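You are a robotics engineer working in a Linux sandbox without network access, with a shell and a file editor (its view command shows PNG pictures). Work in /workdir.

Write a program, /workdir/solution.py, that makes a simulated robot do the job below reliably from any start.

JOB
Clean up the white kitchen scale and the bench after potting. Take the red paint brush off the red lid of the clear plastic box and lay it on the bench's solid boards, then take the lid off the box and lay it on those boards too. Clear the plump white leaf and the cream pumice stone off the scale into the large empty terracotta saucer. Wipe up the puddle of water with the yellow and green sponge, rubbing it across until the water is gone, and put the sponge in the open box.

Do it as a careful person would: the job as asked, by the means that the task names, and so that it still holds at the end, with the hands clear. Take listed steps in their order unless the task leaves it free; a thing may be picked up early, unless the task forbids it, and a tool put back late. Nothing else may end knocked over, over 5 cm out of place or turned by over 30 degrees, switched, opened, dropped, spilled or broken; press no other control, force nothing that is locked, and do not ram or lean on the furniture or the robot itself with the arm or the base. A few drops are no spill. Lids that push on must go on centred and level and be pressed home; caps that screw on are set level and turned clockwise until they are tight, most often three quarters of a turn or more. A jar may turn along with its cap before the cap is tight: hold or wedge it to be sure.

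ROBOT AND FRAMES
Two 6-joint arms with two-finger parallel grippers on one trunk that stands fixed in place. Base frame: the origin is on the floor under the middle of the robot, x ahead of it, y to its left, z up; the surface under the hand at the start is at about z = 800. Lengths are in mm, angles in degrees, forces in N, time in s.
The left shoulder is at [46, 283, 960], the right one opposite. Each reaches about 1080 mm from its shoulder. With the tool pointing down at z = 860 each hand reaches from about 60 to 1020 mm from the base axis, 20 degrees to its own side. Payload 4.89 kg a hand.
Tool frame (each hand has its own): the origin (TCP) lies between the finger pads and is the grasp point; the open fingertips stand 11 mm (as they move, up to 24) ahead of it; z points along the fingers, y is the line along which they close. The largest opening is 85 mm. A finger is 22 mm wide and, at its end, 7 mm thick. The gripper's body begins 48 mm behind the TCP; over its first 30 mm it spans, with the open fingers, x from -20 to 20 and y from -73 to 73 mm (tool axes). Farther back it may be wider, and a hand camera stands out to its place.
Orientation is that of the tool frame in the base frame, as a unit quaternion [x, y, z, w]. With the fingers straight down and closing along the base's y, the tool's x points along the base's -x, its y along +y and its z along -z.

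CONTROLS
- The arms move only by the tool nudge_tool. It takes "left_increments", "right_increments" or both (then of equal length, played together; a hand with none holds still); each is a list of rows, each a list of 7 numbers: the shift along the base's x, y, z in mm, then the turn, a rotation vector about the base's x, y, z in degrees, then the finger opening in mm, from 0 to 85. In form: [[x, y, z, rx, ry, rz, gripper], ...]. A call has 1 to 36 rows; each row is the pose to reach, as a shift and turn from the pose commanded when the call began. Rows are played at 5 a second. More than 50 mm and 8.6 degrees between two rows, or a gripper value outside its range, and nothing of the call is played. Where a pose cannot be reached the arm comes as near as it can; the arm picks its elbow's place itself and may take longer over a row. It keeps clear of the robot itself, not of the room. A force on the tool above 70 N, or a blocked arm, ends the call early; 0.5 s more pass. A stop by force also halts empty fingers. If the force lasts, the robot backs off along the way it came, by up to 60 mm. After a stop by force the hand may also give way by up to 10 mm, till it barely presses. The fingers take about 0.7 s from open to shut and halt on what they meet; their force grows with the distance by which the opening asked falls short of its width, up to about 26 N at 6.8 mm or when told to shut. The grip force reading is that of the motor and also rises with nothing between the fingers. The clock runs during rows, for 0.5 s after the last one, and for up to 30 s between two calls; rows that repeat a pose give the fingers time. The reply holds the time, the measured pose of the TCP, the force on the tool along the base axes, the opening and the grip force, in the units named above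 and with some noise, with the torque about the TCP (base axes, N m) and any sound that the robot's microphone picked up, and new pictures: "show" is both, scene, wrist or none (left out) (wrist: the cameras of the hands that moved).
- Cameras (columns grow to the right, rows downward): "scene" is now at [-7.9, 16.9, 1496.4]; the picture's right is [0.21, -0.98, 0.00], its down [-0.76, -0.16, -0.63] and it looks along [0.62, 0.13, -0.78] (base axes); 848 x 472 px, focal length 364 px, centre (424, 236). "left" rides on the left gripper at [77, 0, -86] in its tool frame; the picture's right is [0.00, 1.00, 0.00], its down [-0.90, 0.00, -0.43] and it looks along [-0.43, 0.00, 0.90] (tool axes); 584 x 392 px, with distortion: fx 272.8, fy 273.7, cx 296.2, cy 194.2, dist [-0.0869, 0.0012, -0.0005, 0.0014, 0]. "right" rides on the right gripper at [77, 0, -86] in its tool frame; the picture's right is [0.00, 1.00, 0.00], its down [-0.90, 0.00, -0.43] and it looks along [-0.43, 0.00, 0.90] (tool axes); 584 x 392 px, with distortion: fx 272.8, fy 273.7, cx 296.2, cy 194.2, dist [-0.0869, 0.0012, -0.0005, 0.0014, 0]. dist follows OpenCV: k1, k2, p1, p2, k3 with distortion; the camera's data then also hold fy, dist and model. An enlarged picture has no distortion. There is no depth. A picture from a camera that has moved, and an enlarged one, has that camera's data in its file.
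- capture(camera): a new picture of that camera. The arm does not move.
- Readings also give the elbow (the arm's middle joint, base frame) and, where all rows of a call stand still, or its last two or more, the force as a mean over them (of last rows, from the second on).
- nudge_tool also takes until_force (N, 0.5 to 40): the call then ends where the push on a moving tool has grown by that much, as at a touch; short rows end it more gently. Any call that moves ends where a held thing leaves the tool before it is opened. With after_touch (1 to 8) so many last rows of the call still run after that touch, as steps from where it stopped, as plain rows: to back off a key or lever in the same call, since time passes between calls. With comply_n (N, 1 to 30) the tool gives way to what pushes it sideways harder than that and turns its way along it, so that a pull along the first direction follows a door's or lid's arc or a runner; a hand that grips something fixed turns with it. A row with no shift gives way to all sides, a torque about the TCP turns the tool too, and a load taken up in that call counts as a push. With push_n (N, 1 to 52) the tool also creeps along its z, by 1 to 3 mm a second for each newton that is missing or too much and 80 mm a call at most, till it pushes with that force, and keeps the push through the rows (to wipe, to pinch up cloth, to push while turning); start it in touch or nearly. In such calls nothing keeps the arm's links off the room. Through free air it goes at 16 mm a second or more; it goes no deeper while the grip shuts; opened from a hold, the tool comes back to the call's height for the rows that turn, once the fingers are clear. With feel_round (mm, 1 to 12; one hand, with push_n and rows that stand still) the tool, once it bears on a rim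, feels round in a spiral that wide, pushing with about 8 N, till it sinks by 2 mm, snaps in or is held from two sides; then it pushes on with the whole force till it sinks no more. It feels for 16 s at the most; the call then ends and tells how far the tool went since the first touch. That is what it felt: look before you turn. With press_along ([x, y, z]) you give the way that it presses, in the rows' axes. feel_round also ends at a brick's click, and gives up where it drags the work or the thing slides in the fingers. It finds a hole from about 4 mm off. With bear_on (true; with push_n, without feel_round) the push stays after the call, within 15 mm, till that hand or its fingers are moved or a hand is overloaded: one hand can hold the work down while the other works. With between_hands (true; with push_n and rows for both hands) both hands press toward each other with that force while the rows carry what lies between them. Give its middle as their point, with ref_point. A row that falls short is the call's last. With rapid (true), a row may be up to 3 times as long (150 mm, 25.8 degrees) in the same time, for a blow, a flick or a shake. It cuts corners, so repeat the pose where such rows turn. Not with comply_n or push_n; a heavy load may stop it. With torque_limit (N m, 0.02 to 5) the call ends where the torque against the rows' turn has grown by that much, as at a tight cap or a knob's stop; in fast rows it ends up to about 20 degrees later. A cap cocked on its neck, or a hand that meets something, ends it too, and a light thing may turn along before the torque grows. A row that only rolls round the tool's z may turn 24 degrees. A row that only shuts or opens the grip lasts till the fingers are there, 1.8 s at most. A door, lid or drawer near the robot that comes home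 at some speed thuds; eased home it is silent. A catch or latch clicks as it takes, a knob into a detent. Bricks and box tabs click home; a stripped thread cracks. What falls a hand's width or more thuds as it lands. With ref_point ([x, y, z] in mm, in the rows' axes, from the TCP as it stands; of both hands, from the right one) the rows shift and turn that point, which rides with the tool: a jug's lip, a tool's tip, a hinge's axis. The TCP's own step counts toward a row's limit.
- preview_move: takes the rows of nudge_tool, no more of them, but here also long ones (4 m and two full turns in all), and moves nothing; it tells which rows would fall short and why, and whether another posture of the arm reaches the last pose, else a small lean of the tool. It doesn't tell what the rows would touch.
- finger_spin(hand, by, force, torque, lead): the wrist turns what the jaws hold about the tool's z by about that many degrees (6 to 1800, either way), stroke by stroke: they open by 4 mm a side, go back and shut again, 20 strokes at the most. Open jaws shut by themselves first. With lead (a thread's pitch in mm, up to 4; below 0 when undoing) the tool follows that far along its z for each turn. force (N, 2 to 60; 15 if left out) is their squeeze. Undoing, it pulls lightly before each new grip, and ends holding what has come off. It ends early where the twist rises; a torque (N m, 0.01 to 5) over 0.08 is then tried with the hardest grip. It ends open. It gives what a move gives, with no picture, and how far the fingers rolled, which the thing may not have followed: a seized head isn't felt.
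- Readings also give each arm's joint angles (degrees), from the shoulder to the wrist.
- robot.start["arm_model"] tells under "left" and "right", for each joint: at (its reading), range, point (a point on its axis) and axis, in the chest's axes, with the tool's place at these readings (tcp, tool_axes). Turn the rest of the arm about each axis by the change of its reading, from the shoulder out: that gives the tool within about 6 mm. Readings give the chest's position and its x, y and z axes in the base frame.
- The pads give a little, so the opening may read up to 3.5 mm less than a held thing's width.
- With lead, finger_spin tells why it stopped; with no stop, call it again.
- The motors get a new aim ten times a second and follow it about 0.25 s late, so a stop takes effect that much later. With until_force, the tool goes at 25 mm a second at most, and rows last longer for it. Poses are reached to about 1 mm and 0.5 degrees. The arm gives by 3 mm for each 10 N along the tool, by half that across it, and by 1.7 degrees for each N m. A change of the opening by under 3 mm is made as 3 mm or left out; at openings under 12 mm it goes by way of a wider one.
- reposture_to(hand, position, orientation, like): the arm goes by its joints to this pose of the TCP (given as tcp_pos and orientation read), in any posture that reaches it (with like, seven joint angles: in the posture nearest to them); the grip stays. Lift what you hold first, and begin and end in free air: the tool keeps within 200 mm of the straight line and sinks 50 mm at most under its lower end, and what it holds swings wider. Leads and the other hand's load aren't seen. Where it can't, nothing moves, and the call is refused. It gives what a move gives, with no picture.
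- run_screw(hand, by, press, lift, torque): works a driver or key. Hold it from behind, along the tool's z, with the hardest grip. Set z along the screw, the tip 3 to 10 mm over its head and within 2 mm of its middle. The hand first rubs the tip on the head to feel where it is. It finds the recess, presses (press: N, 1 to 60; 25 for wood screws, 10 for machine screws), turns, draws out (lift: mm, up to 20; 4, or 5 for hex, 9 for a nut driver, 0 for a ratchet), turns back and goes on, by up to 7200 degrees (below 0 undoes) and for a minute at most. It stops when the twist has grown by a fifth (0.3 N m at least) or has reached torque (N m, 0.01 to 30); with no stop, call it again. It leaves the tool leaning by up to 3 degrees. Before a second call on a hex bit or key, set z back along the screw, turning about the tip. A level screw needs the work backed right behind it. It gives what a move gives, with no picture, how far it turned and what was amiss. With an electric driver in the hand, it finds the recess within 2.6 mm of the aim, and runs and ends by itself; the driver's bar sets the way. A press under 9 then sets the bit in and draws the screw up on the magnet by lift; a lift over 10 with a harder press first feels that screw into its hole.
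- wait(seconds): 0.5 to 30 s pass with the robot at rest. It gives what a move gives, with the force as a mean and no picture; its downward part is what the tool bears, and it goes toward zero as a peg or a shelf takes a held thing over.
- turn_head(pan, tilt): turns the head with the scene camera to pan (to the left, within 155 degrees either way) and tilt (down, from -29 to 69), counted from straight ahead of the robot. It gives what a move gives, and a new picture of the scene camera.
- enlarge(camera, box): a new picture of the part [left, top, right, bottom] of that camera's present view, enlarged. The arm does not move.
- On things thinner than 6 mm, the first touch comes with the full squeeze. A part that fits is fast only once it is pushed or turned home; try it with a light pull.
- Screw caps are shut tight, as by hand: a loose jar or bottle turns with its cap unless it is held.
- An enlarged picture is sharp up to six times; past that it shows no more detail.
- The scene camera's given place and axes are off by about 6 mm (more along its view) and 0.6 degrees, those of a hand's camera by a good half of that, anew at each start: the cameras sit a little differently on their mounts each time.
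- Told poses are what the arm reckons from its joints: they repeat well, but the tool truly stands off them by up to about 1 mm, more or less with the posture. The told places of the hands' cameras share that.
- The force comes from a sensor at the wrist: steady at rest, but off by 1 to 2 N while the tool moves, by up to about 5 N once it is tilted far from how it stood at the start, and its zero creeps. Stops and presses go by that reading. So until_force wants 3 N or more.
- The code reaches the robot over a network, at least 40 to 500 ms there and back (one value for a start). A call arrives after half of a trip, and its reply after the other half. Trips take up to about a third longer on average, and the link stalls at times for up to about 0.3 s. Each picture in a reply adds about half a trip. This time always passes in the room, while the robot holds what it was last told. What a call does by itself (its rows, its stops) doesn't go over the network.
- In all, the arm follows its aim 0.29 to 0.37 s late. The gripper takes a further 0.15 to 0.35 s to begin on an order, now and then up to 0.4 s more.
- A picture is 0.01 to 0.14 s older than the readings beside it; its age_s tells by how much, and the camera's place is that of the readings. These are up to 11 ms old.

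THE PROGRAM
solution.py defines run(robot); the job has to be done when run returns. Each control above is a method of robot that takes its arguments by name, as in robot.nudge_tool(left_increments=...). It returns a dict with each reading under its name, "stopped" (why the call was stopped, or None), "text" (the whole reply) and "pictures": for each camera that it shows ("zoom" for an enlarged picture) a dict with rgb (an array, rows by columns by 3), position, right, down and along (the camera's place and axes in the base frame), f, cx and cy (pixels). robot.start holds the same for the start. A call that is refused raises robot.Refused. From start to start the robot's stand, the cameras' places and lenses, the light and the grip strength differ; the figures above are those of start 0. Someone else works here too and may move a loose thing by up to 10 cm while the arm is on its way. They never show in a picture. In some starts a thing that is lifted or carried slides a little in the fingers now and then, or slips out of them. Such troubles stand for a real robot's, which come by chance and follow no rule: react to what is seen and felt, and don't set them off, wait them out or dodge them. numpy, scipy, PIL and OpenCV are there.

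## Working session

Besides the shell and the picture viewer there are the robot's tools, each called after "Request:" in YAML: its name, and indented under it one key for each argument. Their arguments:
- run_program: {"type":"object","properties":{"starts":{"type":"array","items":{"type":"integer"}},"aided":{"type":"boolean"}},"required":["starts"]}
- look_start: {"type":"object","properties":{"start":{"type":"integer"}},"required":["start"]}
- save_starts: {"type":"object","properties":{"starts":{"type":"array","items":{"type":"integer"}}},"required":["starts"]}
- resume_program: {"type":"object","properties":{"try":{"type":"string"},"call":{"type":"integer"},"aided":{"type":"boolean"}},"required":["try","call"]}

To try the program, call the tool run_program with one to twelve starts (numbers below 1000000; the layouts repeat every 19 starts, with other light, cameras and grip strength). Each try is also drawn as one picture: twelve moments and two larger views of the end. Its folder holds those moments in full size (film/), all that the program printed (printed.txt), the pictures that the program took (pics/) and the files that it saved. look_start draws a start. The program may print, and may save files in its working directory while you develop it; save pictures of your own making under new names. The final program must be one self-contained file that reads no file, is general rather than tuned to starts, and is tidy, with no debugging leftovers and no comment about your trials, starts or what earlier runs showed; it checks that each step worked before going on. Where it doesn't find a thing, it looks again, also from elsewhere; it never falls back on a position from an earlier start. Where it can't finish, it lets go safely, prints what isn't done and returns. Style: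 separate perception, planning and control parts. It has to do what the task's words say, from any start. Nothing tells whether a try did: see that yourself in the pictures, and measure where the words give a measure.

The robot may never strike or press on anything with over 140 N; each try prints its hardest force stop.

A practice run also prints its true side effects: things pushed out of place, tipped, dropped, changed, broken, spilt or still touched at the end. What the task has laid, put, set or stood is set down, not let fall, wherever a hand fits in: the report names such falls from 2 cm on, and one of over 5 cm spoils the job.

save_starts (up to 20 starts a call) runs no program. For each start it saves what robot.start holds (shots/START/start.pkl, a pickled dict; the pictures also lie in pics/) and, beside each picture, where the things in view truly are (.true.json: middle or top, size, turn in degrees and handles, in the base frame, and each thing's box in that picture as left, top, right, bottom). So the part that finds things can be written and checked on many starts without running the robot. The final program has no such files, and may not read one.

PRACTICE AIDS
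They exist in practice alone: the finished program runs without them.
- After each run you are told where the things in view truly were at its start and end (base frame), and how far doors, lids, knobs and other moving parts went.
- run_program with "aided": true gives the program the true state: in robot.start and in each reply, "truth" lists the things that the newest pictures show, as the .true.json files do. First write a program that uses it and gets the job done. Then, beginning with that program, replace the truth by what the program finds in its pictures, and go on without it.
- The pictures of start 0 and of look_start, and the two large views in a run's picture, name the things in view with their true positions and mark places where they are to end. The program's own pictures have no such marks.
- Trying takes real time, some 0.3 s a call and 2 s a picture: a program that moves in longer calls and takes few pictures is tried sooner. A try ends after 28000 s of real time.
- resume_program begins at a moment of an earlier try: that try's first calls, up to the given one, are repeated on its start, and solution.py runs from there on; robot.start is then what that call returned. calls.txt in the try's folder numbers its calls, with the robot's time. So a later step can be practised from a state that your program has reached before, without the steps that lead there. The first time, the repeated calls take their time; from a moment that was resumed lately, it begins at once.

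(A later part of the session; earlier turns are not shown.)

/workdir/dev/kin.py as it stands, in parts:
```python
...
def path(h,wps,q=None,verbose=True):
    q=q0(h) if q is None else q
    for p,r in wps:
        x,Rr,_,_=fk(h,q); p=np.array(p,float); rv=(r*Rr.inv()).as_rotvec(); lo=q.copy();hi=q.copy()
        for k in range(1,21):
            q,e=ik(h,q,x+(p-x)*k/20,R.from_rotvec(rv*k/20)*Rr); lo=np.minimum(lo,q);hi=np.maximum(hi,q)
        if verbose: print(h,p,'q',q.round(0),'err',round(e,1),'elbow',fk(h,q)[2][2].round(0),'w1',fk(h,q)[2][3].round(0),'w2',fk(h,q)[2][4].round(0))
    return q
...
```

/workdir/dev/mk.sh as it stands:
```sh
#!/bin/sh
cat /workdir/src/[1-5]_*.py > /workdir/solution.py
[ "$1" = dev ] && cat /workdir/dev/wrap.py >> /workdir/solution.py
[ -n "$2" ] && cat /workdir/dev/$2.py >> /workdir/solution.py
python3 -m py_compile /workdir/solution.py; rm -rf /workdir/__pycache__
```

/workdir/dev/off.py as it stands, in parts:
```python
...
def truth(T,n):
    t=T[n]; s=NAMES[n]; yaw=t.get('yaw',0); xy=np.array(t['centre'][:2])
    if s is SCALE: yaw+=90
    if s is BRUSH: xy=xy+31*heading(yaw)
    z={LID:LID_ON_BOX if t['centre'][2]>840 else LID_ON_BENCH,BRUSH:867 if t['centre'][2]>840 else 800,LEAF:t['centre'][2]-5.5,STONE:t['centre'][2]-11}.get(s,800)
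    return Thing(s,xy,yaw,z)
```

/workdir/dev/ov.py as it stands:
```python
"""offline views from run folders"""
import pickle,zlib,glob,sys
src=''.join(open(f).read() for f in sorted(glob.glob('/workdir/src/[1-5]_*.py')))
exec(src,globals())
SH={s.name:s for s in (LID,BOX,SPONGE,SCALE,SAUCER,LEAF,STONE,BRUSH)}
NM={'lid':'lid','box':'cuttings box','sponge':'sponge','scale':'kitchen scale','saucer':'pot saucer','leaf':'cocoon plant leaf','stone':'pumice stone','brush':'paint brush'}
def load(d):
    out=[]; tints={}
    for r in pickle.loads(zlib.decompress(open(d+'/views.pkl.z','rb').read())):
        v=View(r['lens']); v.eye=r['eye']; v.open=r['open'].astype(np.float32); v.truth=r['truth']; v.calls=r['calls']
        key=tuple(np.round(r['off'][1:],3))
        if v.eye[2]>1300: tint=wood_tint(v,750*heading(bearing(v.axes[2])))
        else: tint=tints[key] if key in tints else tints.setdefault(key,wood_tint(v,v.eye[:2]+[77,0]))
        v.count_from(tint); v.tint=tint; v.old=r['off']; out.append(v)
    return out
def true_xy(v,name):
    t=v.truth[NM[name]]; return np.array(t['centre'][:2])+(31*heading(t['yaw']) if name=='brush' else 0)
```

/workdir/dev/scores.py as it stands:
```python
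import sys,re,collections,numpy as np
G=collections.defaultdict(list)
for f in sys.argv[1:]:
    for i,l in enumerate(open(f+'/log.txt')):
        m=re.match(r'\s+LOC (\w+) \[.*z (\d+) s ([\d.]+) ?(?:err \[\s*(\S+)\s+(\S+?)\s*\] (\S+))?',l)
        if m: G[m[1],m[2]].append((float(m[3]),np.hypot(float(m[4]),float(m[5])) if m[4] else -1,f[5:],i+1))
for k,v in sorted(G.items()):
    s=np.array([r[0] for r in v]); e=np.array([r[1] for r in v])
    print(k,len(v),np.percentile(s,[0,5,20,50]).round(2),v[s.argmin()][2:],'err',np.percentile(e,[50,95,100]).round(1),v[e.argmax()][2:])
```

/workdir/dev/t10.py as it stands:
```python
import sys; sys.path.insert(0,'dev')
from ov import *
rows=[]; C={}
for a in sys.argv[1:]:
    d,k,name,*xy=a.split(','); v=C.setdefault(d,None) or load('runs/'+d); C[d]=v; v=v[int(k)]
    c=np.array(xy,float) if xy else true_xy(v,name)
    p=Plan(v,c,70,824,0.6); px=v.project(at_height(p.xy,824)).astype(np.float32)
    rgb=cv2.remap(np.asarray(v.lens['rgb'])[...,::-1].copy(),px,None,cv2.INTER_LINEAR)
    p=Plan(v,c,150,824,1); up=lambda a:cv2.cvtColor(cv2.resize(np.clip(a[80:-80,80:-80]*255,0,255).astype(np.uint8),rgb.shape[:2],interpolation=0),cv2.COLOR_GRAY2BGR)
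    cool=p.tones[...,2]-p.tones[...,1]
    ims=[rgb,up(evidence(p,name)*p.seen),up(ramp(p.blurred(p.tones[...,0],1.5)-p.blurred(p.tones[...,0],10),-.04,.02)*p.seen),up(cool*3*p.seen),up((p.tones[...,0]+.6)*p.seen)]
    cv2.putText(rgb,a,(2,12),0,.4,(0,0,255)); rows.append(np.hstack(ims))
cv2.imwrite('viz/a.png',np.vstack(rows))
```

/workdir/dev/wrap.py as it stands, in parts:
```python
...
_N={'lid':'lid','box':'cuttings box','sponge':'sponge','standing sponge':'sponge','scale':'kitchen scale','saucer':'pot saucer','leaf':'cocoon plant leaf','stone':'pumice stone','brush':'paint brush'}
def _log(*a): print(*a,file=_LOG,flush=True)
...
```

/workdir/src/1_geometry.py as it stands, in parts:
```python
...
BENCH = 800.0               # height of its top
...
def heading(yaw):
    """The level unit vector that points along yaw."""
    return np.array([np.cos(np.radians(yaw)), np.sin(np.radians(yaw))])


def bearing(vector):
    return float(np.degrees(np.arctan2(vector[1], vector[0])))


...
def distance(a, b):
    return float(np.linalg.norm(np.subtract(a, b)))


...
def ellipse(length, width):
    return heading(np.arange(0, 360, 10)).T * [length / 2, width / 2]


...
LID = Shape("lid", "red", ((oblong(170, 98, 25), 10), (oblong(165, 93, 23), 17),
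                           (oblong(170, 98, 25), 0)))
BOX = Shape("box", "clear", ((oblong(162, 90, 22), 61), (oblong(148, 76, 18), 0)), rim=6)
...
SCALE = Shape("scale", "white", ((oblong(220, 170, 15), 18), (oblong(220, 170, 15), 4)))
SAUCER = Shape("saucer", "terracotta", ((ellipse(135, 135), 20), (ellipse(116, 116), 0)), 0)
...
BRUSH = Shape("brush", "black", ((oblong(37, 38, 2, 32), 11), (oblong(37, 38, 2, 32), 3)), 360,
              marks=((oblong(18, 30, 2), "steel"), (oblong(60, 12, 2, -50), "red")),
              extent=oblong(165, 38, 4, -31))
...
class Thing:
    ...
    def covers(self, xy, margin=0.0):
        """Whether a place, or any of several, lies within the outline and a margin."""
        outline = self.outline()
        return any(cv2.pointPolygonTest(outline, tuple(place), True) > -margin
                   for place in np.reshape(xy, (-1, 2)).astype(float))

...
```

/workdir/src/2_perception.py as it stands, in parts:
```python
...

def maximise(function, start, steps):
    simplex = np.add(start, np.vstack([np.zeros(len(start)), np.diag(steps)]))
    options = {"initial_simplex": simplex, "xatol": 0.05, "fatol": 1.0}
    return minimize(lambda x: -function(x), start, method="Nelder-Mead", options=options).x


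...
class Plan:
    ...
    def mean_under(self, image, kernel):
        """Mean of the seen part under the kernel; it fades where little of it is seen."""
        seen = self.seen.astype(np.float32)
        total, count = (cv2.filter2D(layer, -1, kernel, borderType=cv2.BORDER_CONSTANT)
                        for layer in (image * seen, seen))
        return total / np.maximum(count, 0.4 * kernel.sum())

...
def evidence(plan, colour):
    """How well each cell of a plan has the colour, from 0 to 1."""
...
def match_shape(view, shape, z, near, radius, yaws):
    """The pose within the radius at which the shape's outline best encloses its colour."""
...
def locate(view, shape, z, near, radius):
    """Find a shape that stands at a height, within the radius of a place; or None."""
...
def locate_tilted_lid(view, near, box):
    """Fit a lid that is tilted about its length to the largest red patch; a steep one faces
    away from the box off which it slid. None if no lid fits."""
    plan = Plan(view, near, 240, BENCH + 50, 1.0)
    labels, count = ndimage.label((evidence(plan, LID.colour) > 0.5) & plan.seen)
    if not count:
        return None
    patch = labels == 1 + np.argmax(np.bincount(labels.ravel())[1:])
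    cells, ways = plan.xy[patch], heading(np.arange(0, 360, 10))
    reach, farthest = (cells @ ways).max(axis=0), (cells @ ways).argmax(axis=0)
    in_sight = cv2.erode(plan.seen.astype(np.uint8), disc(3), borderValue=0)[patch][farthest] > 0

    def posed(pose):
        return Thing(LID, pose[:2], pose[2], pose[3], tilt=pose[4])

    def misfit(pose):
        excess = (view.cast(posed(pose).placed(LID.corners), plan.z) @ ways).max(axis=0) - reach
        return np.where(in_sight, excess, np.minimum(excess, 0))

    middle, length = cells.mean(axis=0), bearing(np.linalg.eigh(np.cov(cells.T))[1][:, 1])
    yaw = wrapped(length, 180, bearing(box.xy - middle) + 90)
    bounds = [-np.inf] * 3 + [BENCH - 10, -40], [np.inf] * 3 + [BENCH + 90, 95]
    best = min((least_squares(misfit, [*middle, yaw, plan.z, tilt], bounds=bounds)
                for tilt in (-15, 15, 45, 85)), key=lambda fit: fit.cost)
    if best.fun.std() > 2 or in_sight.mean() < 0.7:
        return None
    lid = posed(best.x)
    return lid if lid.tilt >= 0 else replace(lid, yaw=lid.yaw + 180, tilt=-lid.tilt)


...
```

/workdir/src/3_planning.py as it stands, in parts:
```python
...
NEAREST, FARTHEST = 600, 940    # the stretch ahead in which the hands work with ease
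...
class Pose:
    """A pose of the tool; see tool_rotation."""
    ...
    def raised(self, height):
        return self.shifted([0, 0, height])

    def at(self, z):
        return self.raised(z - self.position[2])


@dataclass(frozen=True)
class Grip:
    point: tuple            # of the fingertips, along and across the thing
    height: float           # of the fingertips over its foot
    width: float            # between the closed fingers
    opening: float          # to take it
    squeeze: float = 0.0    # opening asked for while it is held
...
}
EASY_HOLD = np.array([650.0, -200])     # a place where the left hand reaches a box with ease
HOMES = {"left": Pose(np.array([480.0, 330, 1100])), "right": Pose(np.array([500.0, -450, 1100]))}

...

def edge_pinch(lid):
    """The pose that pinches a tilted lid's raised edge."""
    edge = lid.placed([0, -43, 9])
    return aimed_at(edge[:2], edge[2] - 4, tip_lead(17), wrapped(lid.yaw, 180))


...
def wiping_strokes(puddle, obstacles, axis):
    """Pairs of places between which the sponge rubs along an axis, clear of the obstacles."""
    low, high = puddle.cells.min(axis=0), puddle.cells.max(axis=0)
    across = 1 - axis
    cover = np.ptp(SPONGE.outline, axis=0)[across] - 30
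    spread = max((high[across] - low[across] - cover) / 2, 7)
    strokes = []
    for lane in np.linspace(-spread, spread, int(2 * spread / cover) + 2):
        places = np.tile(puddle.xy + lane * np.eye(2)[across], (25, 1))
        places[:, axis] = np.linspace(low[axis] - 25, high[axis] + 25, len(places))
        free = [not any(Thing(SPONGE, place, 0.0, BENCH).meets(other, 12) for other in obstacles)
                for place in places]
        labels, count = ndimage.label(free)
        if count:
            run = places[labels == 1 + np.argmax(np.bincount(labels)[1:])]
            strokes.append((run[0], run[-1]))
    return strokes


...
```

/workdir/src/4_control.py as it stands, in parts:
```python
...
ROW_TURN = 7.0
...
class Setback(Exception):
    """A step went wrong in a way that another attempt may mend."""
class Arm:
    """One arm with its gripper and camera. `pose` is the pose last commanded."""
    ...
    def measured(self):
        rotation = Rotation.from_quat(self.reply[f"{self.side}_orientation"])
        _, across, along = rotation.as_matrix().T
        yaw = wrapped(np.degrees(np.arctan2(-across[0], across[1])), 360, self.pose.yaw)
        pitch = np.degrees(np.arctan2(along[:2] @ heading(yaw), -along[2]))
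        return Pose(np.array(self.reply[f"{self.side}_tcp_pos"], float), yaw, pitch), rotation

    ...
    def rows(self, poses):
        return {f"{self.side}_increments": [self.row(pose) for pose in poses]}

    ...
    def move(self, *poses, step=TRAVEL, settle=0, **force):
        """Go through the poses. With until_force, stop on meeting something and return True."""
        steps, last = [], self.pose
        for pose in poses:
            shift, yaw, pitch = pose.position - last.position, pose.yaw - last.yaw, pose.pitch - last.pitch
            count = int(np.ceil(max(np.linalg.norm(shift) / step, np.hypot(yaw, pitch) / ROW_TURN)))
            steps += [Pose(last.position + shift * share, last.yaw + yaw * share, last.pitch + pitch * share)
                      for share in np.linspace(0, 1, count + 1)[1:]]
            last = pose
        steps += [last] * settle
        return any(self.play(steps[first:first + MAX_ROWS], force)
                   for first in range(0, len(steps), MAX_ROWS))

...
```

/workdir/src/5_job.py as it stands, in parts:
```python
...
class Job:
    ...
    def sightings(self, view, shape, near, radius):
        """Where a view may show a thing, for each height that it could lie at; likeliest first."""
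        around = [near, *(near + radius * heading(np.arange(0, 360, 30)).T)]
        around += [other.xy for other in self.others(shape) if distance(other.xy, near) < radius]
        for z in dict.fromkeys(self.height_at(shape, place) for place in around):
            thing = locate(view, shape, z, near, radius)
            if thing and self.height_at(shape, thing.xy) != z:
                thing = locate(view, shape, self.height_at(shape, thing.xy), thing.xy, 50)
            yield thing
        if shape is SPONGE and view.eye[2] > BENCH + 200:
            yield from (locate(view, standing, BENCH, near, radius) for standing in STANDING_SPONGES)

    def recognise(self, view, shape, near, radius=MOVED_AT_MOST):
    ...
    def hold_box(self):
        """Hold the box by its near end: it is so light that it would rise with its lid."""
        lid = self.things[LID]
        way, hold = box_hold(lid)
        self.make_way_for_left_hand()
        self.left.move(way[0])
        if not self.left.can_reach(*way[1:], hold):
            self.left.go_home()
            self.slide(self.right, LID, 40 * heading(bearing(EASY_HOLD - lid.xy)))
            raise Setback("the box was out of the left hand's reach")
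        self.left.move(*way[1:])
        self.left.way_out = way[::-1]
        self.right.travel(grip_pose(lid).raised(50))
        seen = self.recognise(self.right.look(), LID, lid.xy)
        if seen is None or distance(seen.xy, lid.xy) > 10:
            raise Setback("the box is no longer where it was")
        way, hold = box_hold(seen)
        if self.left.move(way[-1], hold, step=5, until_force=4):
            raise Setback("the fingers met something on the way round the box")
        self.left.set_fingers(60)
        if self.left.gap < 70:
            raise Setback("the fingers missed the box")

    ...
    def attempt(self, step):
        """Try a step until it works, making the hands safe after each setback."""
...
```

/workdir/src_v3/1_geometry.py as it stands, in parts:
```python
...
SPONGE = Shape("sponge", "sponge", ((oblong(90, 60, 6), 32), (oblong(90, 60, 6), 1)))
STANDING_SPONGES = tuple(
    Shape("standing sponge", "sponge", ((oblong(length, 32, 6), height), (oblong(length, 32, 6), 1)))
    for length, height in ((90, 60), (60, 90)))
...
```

```bash
cd /workdir && for s in 42 1005 1054 1018; do echo == $s; grep -E "LOC (lid|brush)|FAKE" runs/037_start$s/log.txt | head -14 | tail -12 | cut -c4-80; done; python3 dev/scores.py runs/036* runs/037*; awk 'length>100' src/*.py | wc -l
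```

```text
== 42
LOC lid [ 651. -199.] yaw 0 z 851 s 0.82 err [1.4 1. ] -1
LOC brush [ 700. -209.] yaw 11 z 868 s 0.73 err [2.8 0.4] 0
LOC lid [ 651. -199.] yaw 0 z 851 s 0.80 err [1.3 1.4] -1
LOC brush [ 696. -209.] yaw 11 z 868 s 0.90 err [-1.  -0.1] -0
E MOVE brush [72. 55.]
LOC lid [ 650. -199.] yaw -0 z 851 s 0.61 err [0.  1.4] -1
LOC brush [ 703. -231.] yaw 9 z 800 s 0.40 err [  5.6 -22.3] -2
LOC brush [ 695. -209.] yaw 10 z 868 s 0.61 err [-2.1  0.4] -1
LOC brush [ 695. -209.] yaw 11 z 868 s 0.61 err [-2.1  0.3] -0
LOC lid [ 651. -199.] yaw 0 z 851 s 0.76 err [0.8 1.4] -1
LOC brush [ 699. -209.] yaw 11 z 868 s 0.81 err [1.2 0.2] -0
LOC brush [ 692. -499.] yaw -0 z 800 s 0.89 err [-0.5  0.4] -0
== 1005
LOC lid [ 700. -249.] yaw 0 z 851 s 0.82 err [-0.4  0.6] -1
LOC brush [ 748. -259.] yaw 11 z 868 s 0.75 err [0.4 0.1] -0
LOC lid [ 699. -249.] yaw 0 z 851 s 0.80 err [-0.7  0.9] -1
LOC brush [ 745. -260.] yaw 11 z 868 s 0.91 err [-2.7 -0.7] 0
E MOVE brush [ 1. 73.]
LOC lid [ 698. -250.] yaw 1 z 851 s 0.77 err [-1.5 -0.2] -0
LOC brush none 
LOC brush [ 745. -259.] yaw 11 z 868 s 0.79 err [-2.2 -0.1] 0
LOC lid [ 699. -249.] yaw 0 z 851 s 0.75 err [-0.8  1. ] -1
LOC brush [ 747. -260.] yaw 11 z 868 s 0.81 err [-0.6 -0.4] -0
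LOC brush [ 740. -549.] yaw -0 z 800 s 0.90 err [-2.5  0.7] -0
LOC lid [ 700. -250.] yaw 1 z 851 s 0.93 err [-0.4  0.1] -0
== 1054
LOC lid [ 650. -250.] yaw 1 z 851 s 0.82 err [-0.3 -0.3] -0
LOC brush [ 698. -260.] yaw 11 z 868 s 0.76 err [ 0.4 -0.9] 0
LOC lid [ 649. -250.] yaw 0 z 851 s 0.79 err [-0.5 -0. ] -1
LOC brush [ 695. -260.] yaw 11 z 868 s 0.90 err [-2.6 -1.3] 0
E MOVE brush [66. -5.]
LOC lid [ 649. -249.] yaw -0 z 851 s 0.56 err [-0.8  1.3] -1
LOC brush [ 704. -260.] yaw 10 z 800 s 0.40 err [ 6.9 -1.2] -1
LOC brush [ 695. -261.] yaw 11 z 868 s 0.61 err [-2.7 -1.8] 0
LOC brush [ 695. -261.] yaw 11 z 868 s 0.61 err [-2.7 -1.8] 0
LOC lid [ 649. -250.] yaw 0 z 851 s 0.74 err [-0.5  0.4] -1
LOC brush [ 697. -260.] yaw 11 z 868 s 0.83 err [-0.8 -0.7] -0
LOC brush [ 690. -550.] yaw 0 z 800 s 0.91 err [-1.8 -0.7] -1
== 1018
LOC lid [ 700. -251.] yaw 1 z 851 s 0.82 err [-0.1 -1.3] -0
LOC brush [ 748. -261.] yaw 12 z 868 s 0.77 err [ 0.8 -1.5] 1
LOC lid [ 699. -251.] yaw 1 z 851 s 0.79 err [-0.7 -1.2] -0
LOC brush [ 745. -261.] yaw 12 z 868 s 0.90 err [-2.3 -2.3] 1
E MOVE brush [-82. -29.]
LOC lid [ 700. -250.] yaw 1 z 851 s 0.79 err [0.3 0.2] -0
LOC brush [ 743. -262.] yaw 13 z 868 s 0.81 err [-4.4 -3. ] 2
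LOC lid [ 701. -250.] yaw 1 z 851 s 0.74 err [ 0.5 -0.4] -0
LOC brush [ 747. -261.] yaw 11 z 868 s 0.84 err [-0.6 -1.5] 0
LOC brush [ 741. -553.] yaw 0 z 800 s 0.91 err [-1.8 -2.3] 0
LOC lid [ 700. -251.] yaw 1 z 851 s 0.94 err [ 0.1 -1.3] 0
E MOVE lid [-62. -31.]
('box', '800') 28 [0.68 0.7  0.71 0.72] ('037_start1018', 273) err [1.  8.7 8.8] ('036_start1069', 375)
('brush', '800') 36 [0.4  0.69 0.88 0.9 ] ('037_start1054', 30) err [ 1.9  4.8 23. ] ('037_start42', 37)
('brush', '868') 39 [0.61 0.61 0.74 0.81] ('037_start1054', 31) err [1.6 3.2 5.3] ('037_start1018', 30)
('leaf', '800') 14 [0.67 0.69 0.75 0.8 ] ('037_start1018', 137) err [ 3.4 13.1 13.6] ('037_start1018', 132)
('leaf', '804') 13 [0.73 0.79 0.83 0.85] ('036_start1069', 155) err [1.3 5.  8.7] ('036_start1069', 155)
('leaf', '818') 40 [0.61 0.66 0.67 0.74] ('037_start1018', 136) err [1.4 4.2 4.5] ('037_start1005', 135)
('lid', '805') 16 [0.91 0.91 0.94 0.94] ('036_start1007', 130) err [1.4 2.6 2.6] ('037_start1018', 114)
('lid', '851') 82 [0.56 0.68 0.77 0.87] ('037_start1054', 29) err [ 1.  10.9 22.3] ('037_start1005', 4)
('saucer', '800') 77 [0.57 0.71 0.77 0.86] ('037_start42', 7) err [ 1.  13.8 31.9] ('037_start1005', 7)
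('scale', '800') 49 [0.66 0.76 0.91 0.94] ('037_start1005', 6) err [ 1.6 15.8 28.3] ('037_start1005', 6)
('sponge', '800') 100 [0.4  0.42 0.48 0.71] ('036_start1069', 405) err [ 1.9 15.3 25.5] ('036_start1069', 307)
('sponge', '804') 21 [0.63 0.67 0.67 0.68] ('036_start1069', 272) err [1.3 2.4 2.8] ('036_start1047', 375)
('sponge', '822') 1 [0.57 0.57 0.57 0.57] ('036_start1069', 275) err [10. 10. 10.] ('036_start1069', 275)
('stone', '800') 14 [0.44 0.45 0.49 0.57] ('036_start1047', 261) err [4.7 7.3 9.2] ('037_start1054', 179)
('stone', '804') 16 [0.44 0.48 0.61 0.86] ('036_start1047', 258) err [3.2 6.7 6.8] ('036_start1007', 251)
('stone', '818') 45 [0.4  0.42 0.72 0.88] ('036_start1047', 253) err [ 3.1 15.8 16.3] ('036_start1047', 239)
11
```

```bash
cd /workdir && cat > dev/t25.py <<'E'
from ov import *
for d in sys.argv[1:]:
    for k,v in enumerate(load('runs/'+d)):
        cs=[c for c in v.calls if c[0]=='stone']
        if cs: t=v.truth['pumice stone']; print(d,k,t['centre'],t.get('tilt'),t['size'],[(c[1][0],c[4] and round(c[4][3],2)) for c in cs])
E
python3 dev/t25.py 036_start1047 036_start1007
```

```text
036_start1047 19 [692.0, 83.0, 829.0] 27 [26.0, 27.0, 23.0] [(818.0, 0.87)]
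036_start1047 31 [692.0, 83.0, 829.0] 27 [26.0, 27.0, 23.0] [(818.0, 0.88)]
036_start1047 32 [692.0, 83.0, 829.0] 27 [26.0, 27.0, 23.0] [(818.0, 0.9)]
036_start1047 35 [797.0, 96.0, 808.0] 120 [26.0, 27.0, 23.0] [(804.0, None), (800.0, None), (818.0, None)]
036_start1047 36 [797.0, 96.0, 808.0] 120 [26.0, 27.0, 23.0] [(804.0, 0.49), (800.0, 0.49), (800.0, 0.49), (818.0, 0.5), (800.0, 0.49)]
036_start1047 37 [797.0, 96.0, 808.0] 120 [26.0, 27.0, 23.0] [(800.0, None), (804.0, None), (818.0, None)]
036_start1047 38 [797.0, 96.0, 808.0] 120 [26.0, 27.0, 23.0] [(818.0, 0.42), (800.0, None), (804.0, None), (800.0, None)]
036_start1047 39 [797.0, 96.0, 808.0] 120 [26.0, 27.0, 23.0] [(800.0, None), (818.0, 0.47), (800.0, 0.48), (804.0, None)]
036_start1047 40 [797.0, 96.0, 808.0] 120 [26.0, 27.0, 23.0] [(800.0, 0.45), (804.0, None), (818.0, 0.4), (800.0, None)]
036_start1047 41 [797.0, 96.0, 808.0] 120 [26.0, 27.0, 23.0] [(800.0, None), (804.0, 0.44), (800.0, None), (818.0, 0.44), (800.0, 0.44)]
036_start1047 42 [797.0, 96.0, 808.0] 120 [26.0, 27.0, 23.0] [(800.0, 0.56), (804.0, 0.51), (800.0, None), (818.0, 0.41), (800.0, 0.59)]
036_start1047 45 [860.0, 120.0, 813.0] 120 [26.0, 27.0, 23.0] [(804.0, 0.9)]
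036_start1007 24 [692.0, 183.0, 829.0] 27 [26.0, 27.0, 23.0] [(818.0, 0.9)]
036_start1007 31 [692.0, 183.0, 829.0] 27 [26.0, 27.0, 23.0] [(818.0, 0.89)]
036_start1007 32 [692.0, 183.0, 829.0] 27 [26.0, 27.0, 23.0] [(818.0, 0.9)]
036_start1007 35 [801.0, 169.0, 808.0] 120 [26.0, 27.0, 23.0] [(804.0, 0.66), (800.0, 0.71)]
036_start1007 36 [801.0, 169.0, 808.0] 120 [26.0, 27.0, 23.0] [(800.0, 0.74)]
036_start1007 37 [801.0, 169.0, 808.0] 120 [26.0, 27.0, 23.0] [(800.0, 0.65), (804.0, 0.61), (800.0, 0.67), (818.0, 0.49), (800.0, 0.67)]
036_start1007 40 [919.0, 215.0, 813.0] 120 [26.0, 27.0, 23.0] [(804.0, 0.87)]
```

```bash
cd /workdir && python3 dev/t10.py 036_start1047,35,stone 036_start1047,36,stone 036_start1047,40,stone 036_start1047,42,stone 036_start1007,37,stone; sed -n '228,275p' runs/036_start1047/log.txt | grep -v -E "capture|none" | cut -c1-110
```

```text
   LOC stone [791.  97.] yaw 0 z 800 s 0.49 err [-5.8  0.9] 0
   LOC stone [791.  97.] yaw 0 z 800 s 0.49 err [-5.8  1.2] 0
   LOC stone [791.  95.] yaw 0 z 818 s 0.50 err [-5.9 -0.5] 0
   LOC stone [791.  97.] yaw 0 z 800 s 0.49 err [-5.9  0.9] 0
209 t353 l 6 [792.  97. 931.] gap 85.1 gf 0.1 F [-0.5, -0.2, 1.1] 
214 t356 l 5 [757.  84. 930.] gap 85.1 gf 0.1 F [0.6, 0.0, 0.6] 
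   LOC stone [781.  95.] yaw 0 z 818 s 0.42 err [-16.2  -1.5] 0
219 t360 l 8 [874. 201. 930.] gap 85.1 gf 0.0 F [-0.4, -0.5, 1.1] 
   LOC stone [792. 102.] yaw 0 z 818 s 0.47 err [-5.4  5.8] 0
   LOC stone [791.  93.] yaw 0 z 800 s 0.48 err [-5.7 -2.8] 0
224 t365 l 8 [791.  93. 930.] gap 85.1 gf 0.0 F [0.7, -0.6, 1.5] 
   LOC stone [801.  98.] yaw 0 z 800 s 0.45 err [4.4 2.2] 0
   LOC stone [785.  95.] yaw 0 z 818 s 0.40 err [-12.4  -0.6] 0
226 t368 l 4 [802.  98. 877.] gap 52.5 gf 0.1 F [-0.2, -0.3, 1.2] 
   LOC stone [790.  96.] yaw 0 z 804 s 0.44 err [-6.7  0.1] 0
   LOC stone [783.  96.] yaw 0 z 818 s 0.44 err [-14.4   0.2] 0
   LOC stone [792.  96.] yaw 0 z 800 s 0.44 err [-4.8 -0. ] 0
228 t371 l 3 [792.  96. 877.] gap 52.5 gf 0.1 F [0.8, -0.4, 1.3] 
   LOC stone [801.  98.] yaw 0 z 800 s 0.56 err [4.3 1.5] 0
   LOC stone [800.  97.] yaw 0 z 804 s 0.51 err [2.7 1.5] 0
   LOC stone [781.  95.] yaw 0 z 818 s 0.41 err [-16.1  -0.7] 0
   LOC stone [800.  97.] yaw 0 z 800 s 0.59 err [3.  1.5] 0
230 t374 l 2 [800.  97. 872.] gap 52.5 gf 0.1 F [0.0, -0.5, 1.2] 
231 t376 l 9 [800.  97. 827.] gap 52.5 gf 0.0 F [-0.1, -0.2, 1.4] 
232 t378 l 3 [800.  97. 829.] gap 27.5 gf 20.7 F [-1.0, -0.7, 4.5] 
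234 t380 l 5 [800.  98. 861.] gap 25.9 gf 20.3 F [0.5, -0.9, 0.5] 
      true pumice stone [798.0, 97.0, 809.0] -> [798.0, 98.0, 840.0] 95.0 121
235 t382 l 6 [862. 118. 861.] gap 25.9 gf 20.3 F [-0.3, -0.6, 0.3] 
      true pumice stone [798.0, 98.0, 840.0] -> [860.0, 118.0, 840.0] 95.0 121
```

View /workdir/viz/a.png

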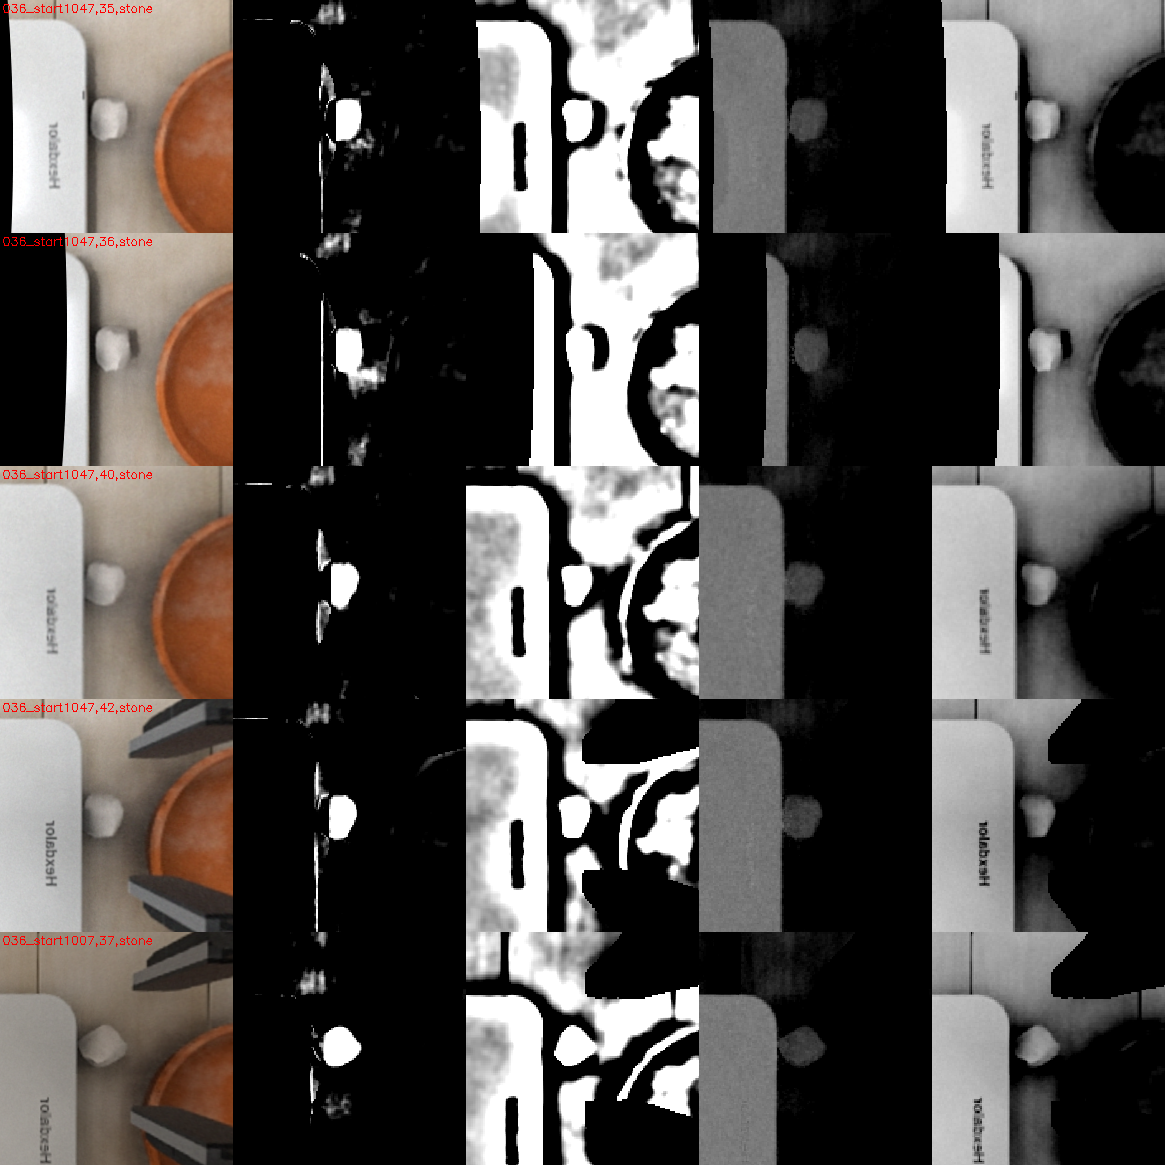

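```bash
cd /workdir && S="runs/036_start1047 runs/036_start1007 runs/036_start1016 runs/033_start1078 runs/033_start1035 runs/033_start1081 runs/033_start1056 runs/019_start7 runs/019_start10 runs/024_start23"; echo $S > dev/set2; python3 dev/bench.py stone $S; python3 - <<'E'
import sys; sys.path.insert(0,'dev'); from sub import sub
sub(1,'((ellipse(29, 29), 12), (ellipse(22, 22), 22), (ellipse(22, 22), 1))','((ellipse(29, 23), 12), (ellipse(22, 18), 21), (ellipse(22, 18), 1))')
sub(1,'# it looks the same after this turn; 0 if it is round','# it looks the same after this turn; 0 if its turn does not matter')
sub(2,'''    rough = match_shape(view, shape, z, near, radius, np.arange(0, max(shape.period, 1), 7.5))
''','''    yaws = np.arange(0, shape.period, 7.5) if shape.period else np.arange(0, 180, 45)
    rough = match_shape(view, shape, z, near, radius, yaws)
''')
E
echo; python3 dev/bench.py stone $S
```

```text
('stone', 'neg800') 13 score [0.3  0.36 0.57] 036_start1007 35 [807. 209.]
('stone', 'neg804') 9 score [0.33 0.4  0.53] 033_start1035 26 [741. 209.]
('stone', 'neg818') 35 score [0.   0.36 0.59] 033_start1035 23 [587. 127.]
('stone', 'pos800') 11 score [0.14 0.19 0.24 0.56] err [ 4.5 10.6 11.9] 036_start1047 38
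('stone', 'pos804') 9 score [0.82 0.84 0.87 0.88] err [2.9 4.  4.2] 019_start10 26
('stone', 'pos818') 23 score [0.83 0.86 0.88 0.89] err [2.9 4.4 4.9] 033_start1056 21

('stone', 'neg800') 13 score [0.39 0.43 0.76] 036_start1007 35 [803. 209.]
('stone', 'neg804') 9 score [0.45 0.5  0.54] 036_start1016 32 [869. 181.]
('stone', 'neg818') 35 score [0.1  0.56 0.69] 033_start1035 23 [587. 129.]
('stone', 'pos800') 11 score [0.28 0.33 0.49 0.7 ] err [2.3 4.4 5. ] 036_start1047 42
('stone', 'pos804') 9 score [0.74 0.74 0.75 0.78] err [2.1 2.9 2.9] 019_start7 27
('stone', 'pos818') 23 score [0.74 0.75 0.77 0.79] err [2.3 3.4 3.5] 019_start7 23
```

```bash
cd /workdir && python3 - <<'E'
import sys; sys.path.insert(0,'dev'); from sub import sub
sub(1,'((ellipse(29, 23), 12), (ellipse(22, 18), 21), (ellipse(22, 18), 1))','((ellipse(29, 29), 12), (ellipse(22, 22), 22), (ellipse(22, 22), 1))')
sub(1,'# it looks the same after this turn; 0 if its turn does not matter','# it looks the same after this turn; 0 if it is round')
sub(2,'''    yaws = np.arange(0, shape.period, 7.5) if shape.period else np.arange(0, 180, 45)
    rough = match_shape(view, shape, z, near, radius, yaws)
''','''    rough = match_shape(view, shape, z, near, radius, np.arange(0, max(shape.period, 1), 7.5))
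''')
import glob,re
n=0
for f in sorted(glob.glob('runs/*/log.txt')):
    L=open(f).read().split('\n'); n+=1
    for i,l in enumerate(L):
        if 'left the tool' in l:
            th=[x for x in L[max(0,i-4):i+3] if 'true' in x]
            print(f[5:-8],l[:40],'|',th[-1][11:100] if th else '')
print(n)
E
```

```text
018_start5 26 t71 r 19 [ 694. -354.  886.] gap 16.9 | paint brush [667.0, -265.0, 889.0] -> [673.0, -344.0, 806.0] -1.0 0
019_start14 54 t119 r 13 [ 655. -432.  925.] gap 0.0 | lid [650.0, -298.0, 897.0] -> [660.0, -375.0, 842.0] 14.0 48
020_start6 21 t317 r 11 [ 803. -158.  848.] gap 24. | sponge [852.0, -51.0, 819.0] -> [845.0, -107.0, 820.0] None None
020_start6 43 t357 r 11 [ 803. -163.  847.] gap 24. | sponge [853.0, -50.0, 819.0] -> [854.0, -129.0, 819.0] None None
020_start6 64 t395 r 11 [803. -54. 847.] gap 23.7 g | sponge [853.0, -153.0, 819.0] -> [848.0, -103.0, 822.0] None None
022_start14 57 t113 r 13 [ 658. -482.  865.] gap 0.0 | lid [651.0, -298.0, 896.0] -> [658.0, -423.0, 813.0] 0.0 3
023_start21 88 t174 r 1 [ 650. -342.  926.] gap 0.0  | lid [650.0, -299.0, 889.0] -> [651.0, -291.0, 868.0] 1.0 11
024_start23 59 t129 r 10 [ 693. -478.  842.] gap 0.0 | paint brush [668.0, -349.0, 823.0] -> [666.0, -410.0, 806.0] 4.0 0
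024_start23 225 t452 r 15 [ 664. -381.  865.] gap 0. | lid [656.0, -149.0, 896.0] -> [661.0, -334.0, 813.0] 6.0 3
024_start25 26 t59 r 14 [ 696. -398.  911.] gap 22.2 | paint brush [667.0, -316.0, 890.0] -> [647.0, -416.0, 807.0] -67.0 179
025_start31 109 t178 r 20 [ 633. -268.  962.] gap 0. | lid [609.0, -300.0, 842.0] -> [609.0, -281.0, 838.0] -22.0 40
025_start32 78 t149 r 7 [ 657. -410.  844.] gap 0.0  | lid [658.0, -455.0, 816.0] -> [658.0, -442.0, 842.0] -1.0 48
025_start32 79 t150 r 4 [ 657. -410.  863.] gap 0.0  | lid [658.0, -442.0, 842.0] -> [658.0, -462.0, 813.0] 0.0 3
025_start33 90 t188 r 3 [ 659. -489.  843.] gap 0.0  | lid [658.0, -447.0, 813.0] -> [656.0, -458.0, 845.0] 9.0 56
026_start35 77 t152 r 17 [ 660. -411.  877.] gap 0.0 | lid [658.0, -461.0, 861.0] -> [660.0, -487.0, 813.0] -8.0 3
033_start1081 26 t60 r 22 [ 747. -263.  913.] gap 0.0  | 
033_start1081 44 t95 r 22 [ 746. -358.  864.] gap 0.0  | paint brush [719.0, -266.0, 890.0] -> [737.0, -356.0, 806.0] -19.0 0
036_start1007 95 t192 r 19 [ 659. -383.  854.] gap 0.0 | lid [659.0, -340.0, 834.0] -> [659.0, -330.0, 813.0] 1.0 3
036_start1007 122 t238 r 19 [ 659. -382.  846.] gap 0. | lid [658.0, -339.0, 834.0] -> [658.0, -336.0, 815.0] 1.0 5
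036_start1016 87 t164 r 13 [ 658. -433.  865.] gap 0.0 | lid [650.0, -249.0, 896.0] -> [659.0, -390.0, 813.0] 0.0 3
036_start1072 62 t158 r 14 [ 751. -416.  842.] gap 0.0 | paint brush [777.0, -339.0, 823.0] -> [754.0, -366.0, 806.0] -3.0 0
71
```

```bash
cd /workdir && awk 'length>100 {print FILENAME": "FNR": "$0}' src/*.py; python3 -m pyflakes solution.py 2>&1 | head -3; cat dev/kin.py | head -30
```

```text
src/2_perception.py: 130:         return np.maximum(self.mean_under(image, inside) + self.mean_under(1 - image, outside) - 1, 0)
src/2_perception.py: 157:         outward = run[..., ::-1] * [[[[1, -1]]], [[[-1, 1]]]] / np.linalg.norm(run, axis=-1)[..., None]
src/2_perception.py: 372:     light, red, blue = (ndimage.median_filter(tone, size) for tone in np.moveaxis(plan.tones, -1, 0))
src/3_planning.py: 77:     return not any(other.covers(points[points[:, 2] < other.top, :2], margin) for other in obstacles)
src/3_planning.py: 113:     return [thing for thing in things if thing.shape in (SAUCER, BOX, SCALE, LID) and thing.covers(xy)]
src/4_control.py: 46:         return [float(value) for value in (*(pose.position - self.pose.position), *turn, self.opening)]
src/4_control.py: 52:         return f"{self.side} hand would fall short" not in self.robot.preview_move(**self.rows(poses))
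src/4_control.py: 58:             shift, yaw, pitch = pose.position - last.position, pose.yaw - last.yaw, pose.pitch - last.pitch
src/4_control.py: 60:             steps += [Pose(last.position + shift * share, last.yaw + yaw * share, last.pitch + pitch * share)
src/5_job.py: 49:             yield from (locate(view, standing, BENCH, near, radius) for standing in STANDING_SPONGES)
src/5_job.py: 126:         """A thing's place on bare boards, about `wish` to the right of the box and in line with it."""
python3.13: No module named pyflakes
import pickle, numpy as np, sys
sys.path.insert(0,'dev')
from lib import *
S=pickle.load(open('shots/0/start.pkl','rb'))
IDX=[0,1,3,4,5,6]
def fk(h,q):
    m=S['arm_model'][h]; Rm=np.eye(3); t=np.zeros(3); P=[];A=[]
    for k,i in enumerate(IDX):
        p=np.array(m['point'][i]); a=np.array(m['axis'][i]); a=a/np.linalg.norm(a)
        P.append(Rm@p+t+[0,0,960]); A.append(Rm@a)
        Rk=R.from_rotvec(a*np.radians(q[k]-m['at'][i])).as_matrix()
        t=Rm@(p-Rk@p)+t; Rm=Rm@Rk
    return Rm@np.array(m['tcp'])+t+[0,0,960], R.from_matrix(Rm@np.array(m['tool_axes']).T),np.array(P),np.array(A)
def ik(h,q,p,r):
    q=np.array(q,float)
    for _ in range(40):
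        x,Rr,P,A=fk(h,q); e=np.r_[p-x,(r*Rr.inv()).as_rotvec()*200]
        if np.linalg.norm(e)<.05: return q,0
        J=np.vstack([np.cross(A,x-P).T,A.T*200]); dq=J.T@np.linalg.solve(J@J.T+25*np.eye(6),e); q+=np.degrees(dq*min(1,.2/np.abs(dq).max()))
    return q,np.linalg.norm(e)
def q0(h): return np.array(S['arm_model'][h]['at'])[IDX]
def path(h,wps,q=None,verbose=True):
    q=q0(h) if q is None else q
    for p,r in wps:
        x,Rr,_,_=fk(h,q); p=np.array(p,float); rv=(r*Rr.inv()).as_rotvec(); lo=q.copy();hi=q.copy()
        for k in range(1,21):
            q,e=ik(h,q,x+(p-x)*k/20,R.from_rotvec(rv*k/20)*Rr); lo=np.minimum(lo,q);hi=np.maximum(hi,q)
        if verbose: print(h,p,'q',q.round(0),'err',round(e,1),'elbow',fk(h,q)[2][2].round(0),'w1',fk(h,q)[2][3].round(0),'w2',fk(h,q)[2][4].round(0))
    return q
if __name__=='__main__':
```

```bash
cd /workdir && grep -h preview runs/036_start1047/log.txt | head -3; python3 - <<'E'
import sys; sys.path.insert(0,'dev'); from sub import sub
sub(2,'''        return np.maximum(self.mean_under(image, inside) + self.mean_under(1 - image, outside) - 1, 0)
''','''        full, empty = self.mean_under(image, inside), self.mean_under(1 - image, outside)
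        return np.maximum(full + empty - 1, 0)
''')
sub(2,'''        outward = run[..., ::-1] * [[[[1, -1]]], [[[-1, 1]]]] / np.linalg.norm(run, axis=-1)[..., None]
''','''        run /= np.linalg.norm(run, axis=-1, keepdims=True)
        outward = run[..., ::-1] * [[[[1, -1]]], [[[-1, 1]]]]
''')
sub(2,'''    light, red, blue = (ndimage.median_filter(tone, size) for tone in np.moveaxis(plan.tones, -1, 0))
''','''    light, red, blue = np.moveaxis(ndimage.median_filter(plan.tones, (size, size, 1)), -1, 0)
''')
sub(2,'''    labels, count = ndimage.label((evidence(plan, LID.colour) > 0.5) & plan.seen)
    if not count:
        return None
    patch = labels == 1 + np.argmax(np.bincount(labels.ravel())[1:])
''','''    patch = largest_patch((evidence(plan, LID.colour) > 0.5) & plan.seen)
    if patch.sum() < 1500:
        return None
''')
sub(2,'''def maximise(function''','''def largest_patch(mask):
    labels, count = ndimage.label(mask)
    return labels == 1 + np.argmax(np.bincount(labels.ravel())[1:]) if count else mask


def maximise(function''')
sub(3,'''        labels, count = ndimage.label(free)
        if count:
            run = places[labels == 1 + np.argmax(np.bincount(labels)[1:])]
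            strokes.append((run[0], run[-1]))
''','''        run = places[largest_patch(np.array(free))]
        if len(run):
            strokes.append((run[0], run[-1]))
''')
sub(3,'''    return not any(other.covers(points[points[:, 2] < other.top, :2], margin) for other in obstacles)
''','''    return not any(other.covers(points[points[:, 2] < other.top, :2], margin)
                   for other in obstacles)
''')
sub(3,'''    return [thing for thing in things if thing.shape in (SAUCER, BOX, SCALE, LID) and thing.covers(xy)]
''','''    return [thing for thing in things
            if thing.shape in (SAUCER, BOX, SCALE, LID) and thing.covers(xy)]
''')
sub(3,'''EASY_HOLD = np.array([650.0, -200])     # a place where the left hand reaches a box with ease
''','')
sub(3,'''def edge_pinch(lid):''','''def shift_into_reach(box):
    """A short slide toward the middle of the bench, where both hands reach a box."""
    return 40 * heading(bearing([NEAREST + 100, -100] - box.xy))


def edge_pinch(lid):''')
sub(5,'40 * heading(bearing(EASY_HOLD - lid.xy))','shift_into_reach(lid)')
sub(3,'''    def at(self, z):
        return self.raised(z - self.position[2])
''','''    def at(self, z):
        return self.raised(z - self.position[2])

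    def steps_to(self, goal, step, turn):
        """Evenly spaced poses up to a goal, at most a step and a turn apart."""
        shift, yaw, pitch = goal.position - self.position, goal.yaw - self.yaw, goal.pitch - self.pitch
        count = int(np.ceil(max(np.linalg.norm(shift) / step, np.hypot(yaw, pitch) / turn)))
        return [Pose(self.position + shift * part, self.yaw + yaw * part, self.pitch + pitch * part)
                for part in np.linspace(0, 1, count + 1)[1:]]
'''.replace('''        shift, yaw, pitch = goal.position - self.position, goal.yaw - self.yaw, goal.pitch - self.pitch
''','''        shift = goal.position - self.position
        yaw, pitch = goal.yaw - self.yaw, goal.pitch - self.pitch
'''))
sub(4,'''        steps, last = [], self.pose
        for pose in poses:
            shift, yaw, pitch = pose.position - last.position, pose.yaw - last.yaw, pose.pitch - last.pitch
            count = int(np.ceil(max(np.linalg.norm(shift) / step, np.hypot(yaw, pitch) / ROW_TURN)))
            steps += [Pose(last.position + shift * share, last.yaw + yaw * share, last.pitch + pitch * share)
                      for share in np.linspace(0, 1, count + 1)[1:]]
            last = pose
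        steps += [last] * settle
''','''        way = [self.pose, *poses]
        steps = [pose for start, goal in zip(way, poses)
                 for pose in start.steps_to(goal, step, ROW_TURN)] + way[-1:] * settle
''')
sub(4,'''        return [float(value) for value in (*(pose.position - self.pose.position), *turn, self.opening)]
''','''        return np.r_[pose.position - self.pose.position, turn, self.opening].tolist()
''')
sub(4,'''        return f"{self.side} hand would fall short" not in self.robot.preview_move(**self.rows(poses))
''','''        preview = self.robot.preview_move(**self.rows(poses))
        return f"{self.side} hand would fall short" not in preview
''')
sub(5,'''        if shape is SPONGE and view.eye[2] > BENCH + 200:
            yield from (locate(view, standing, BENCH, near, radius) for standing in STANDING_SPONGES)
''','''        # Only from well above can a sponge that stands on edge be told from one that lies flat.
        if shape is SPONGE and view.eye[2] > BENCH + 200:
            for standing in STANDING_SPONGES:
                yield locate(view, standing, BENCH, near, radius)
''')
sub(5,'''"""A thing's place on bare boards, about `wish` to the right of the box and in line with it."""''','''"""A thing's place on bare boards, in line with the box and about `wish` to its right."""''')
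E
cat > dev/x_two.py <<'E'

# emulate brush and lid slips, stop after the lid
_play=Arm.play; _S={}
def _run2(robot):
    rng=np.random.default_rng(int(abs(robot.start['left_tcp_pos'][0]*10+robot.start['right_tcp_pos'][1]*1000))+SEED)
    _S[BRUSH]=dict(d=rng.uniform(25,75),p0=None); _S[LID]=dict(d=rng.uniform(15,95),p0=None)
    job=Job(robot)
    print([job.attempt(st) for st in (job.prepare,job.take_brush_off,job.take_lid_off)])
SEED=1
_run=_run2
def play(self,steps,force):
    s=self.load and _S.get(self.load.shape)
    if s and not force:
        if s['p0'] is None: s['p0']=self.pose.position[:2]
        ks=[k for k,p in enumerate(steps) if distance(p.position[:2],s['p0'])>s['d']+10]
        if ks:
            k=ks[0]; steps=steps[:k+2]; rows=self.rows(steps); key=list(rows)[0]
            for r in rows[key][max(0,k-2):]: r[6]=min(85,self.gap+10)
            rows[key]+=[rows[key][-1]]*2
            self.reply=self.robot.nudge_tool(**rows); self.pose,self.rotation=self.measured(); self.opening=rows[key][-1][6]
            t=_T[_N[self.load.shape.name]]; print('FAKE SLIP',self.load.shape.name,round(s['d']),t['centre'],t.get('yaw'),t.get('tilt')); _log('FAKE SLIP')
            del _S[self.load.shape]; self.slipped=True; raise Setback('fake')
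    return _play(self,steps,force)
Arm.play=play
E
sh dev/mk.sh dev x_two; awk 'length>100' src/*.py
```

```text
107 preview_move left hand would fall short: row 1 (row 1: joint 3 at its end
131 preview_move left hand would fall short: row 1 (row 1: joint 3 at its end
156 preview_move left hand would fall short: row 1 (row 1: joint 3 at its end
```

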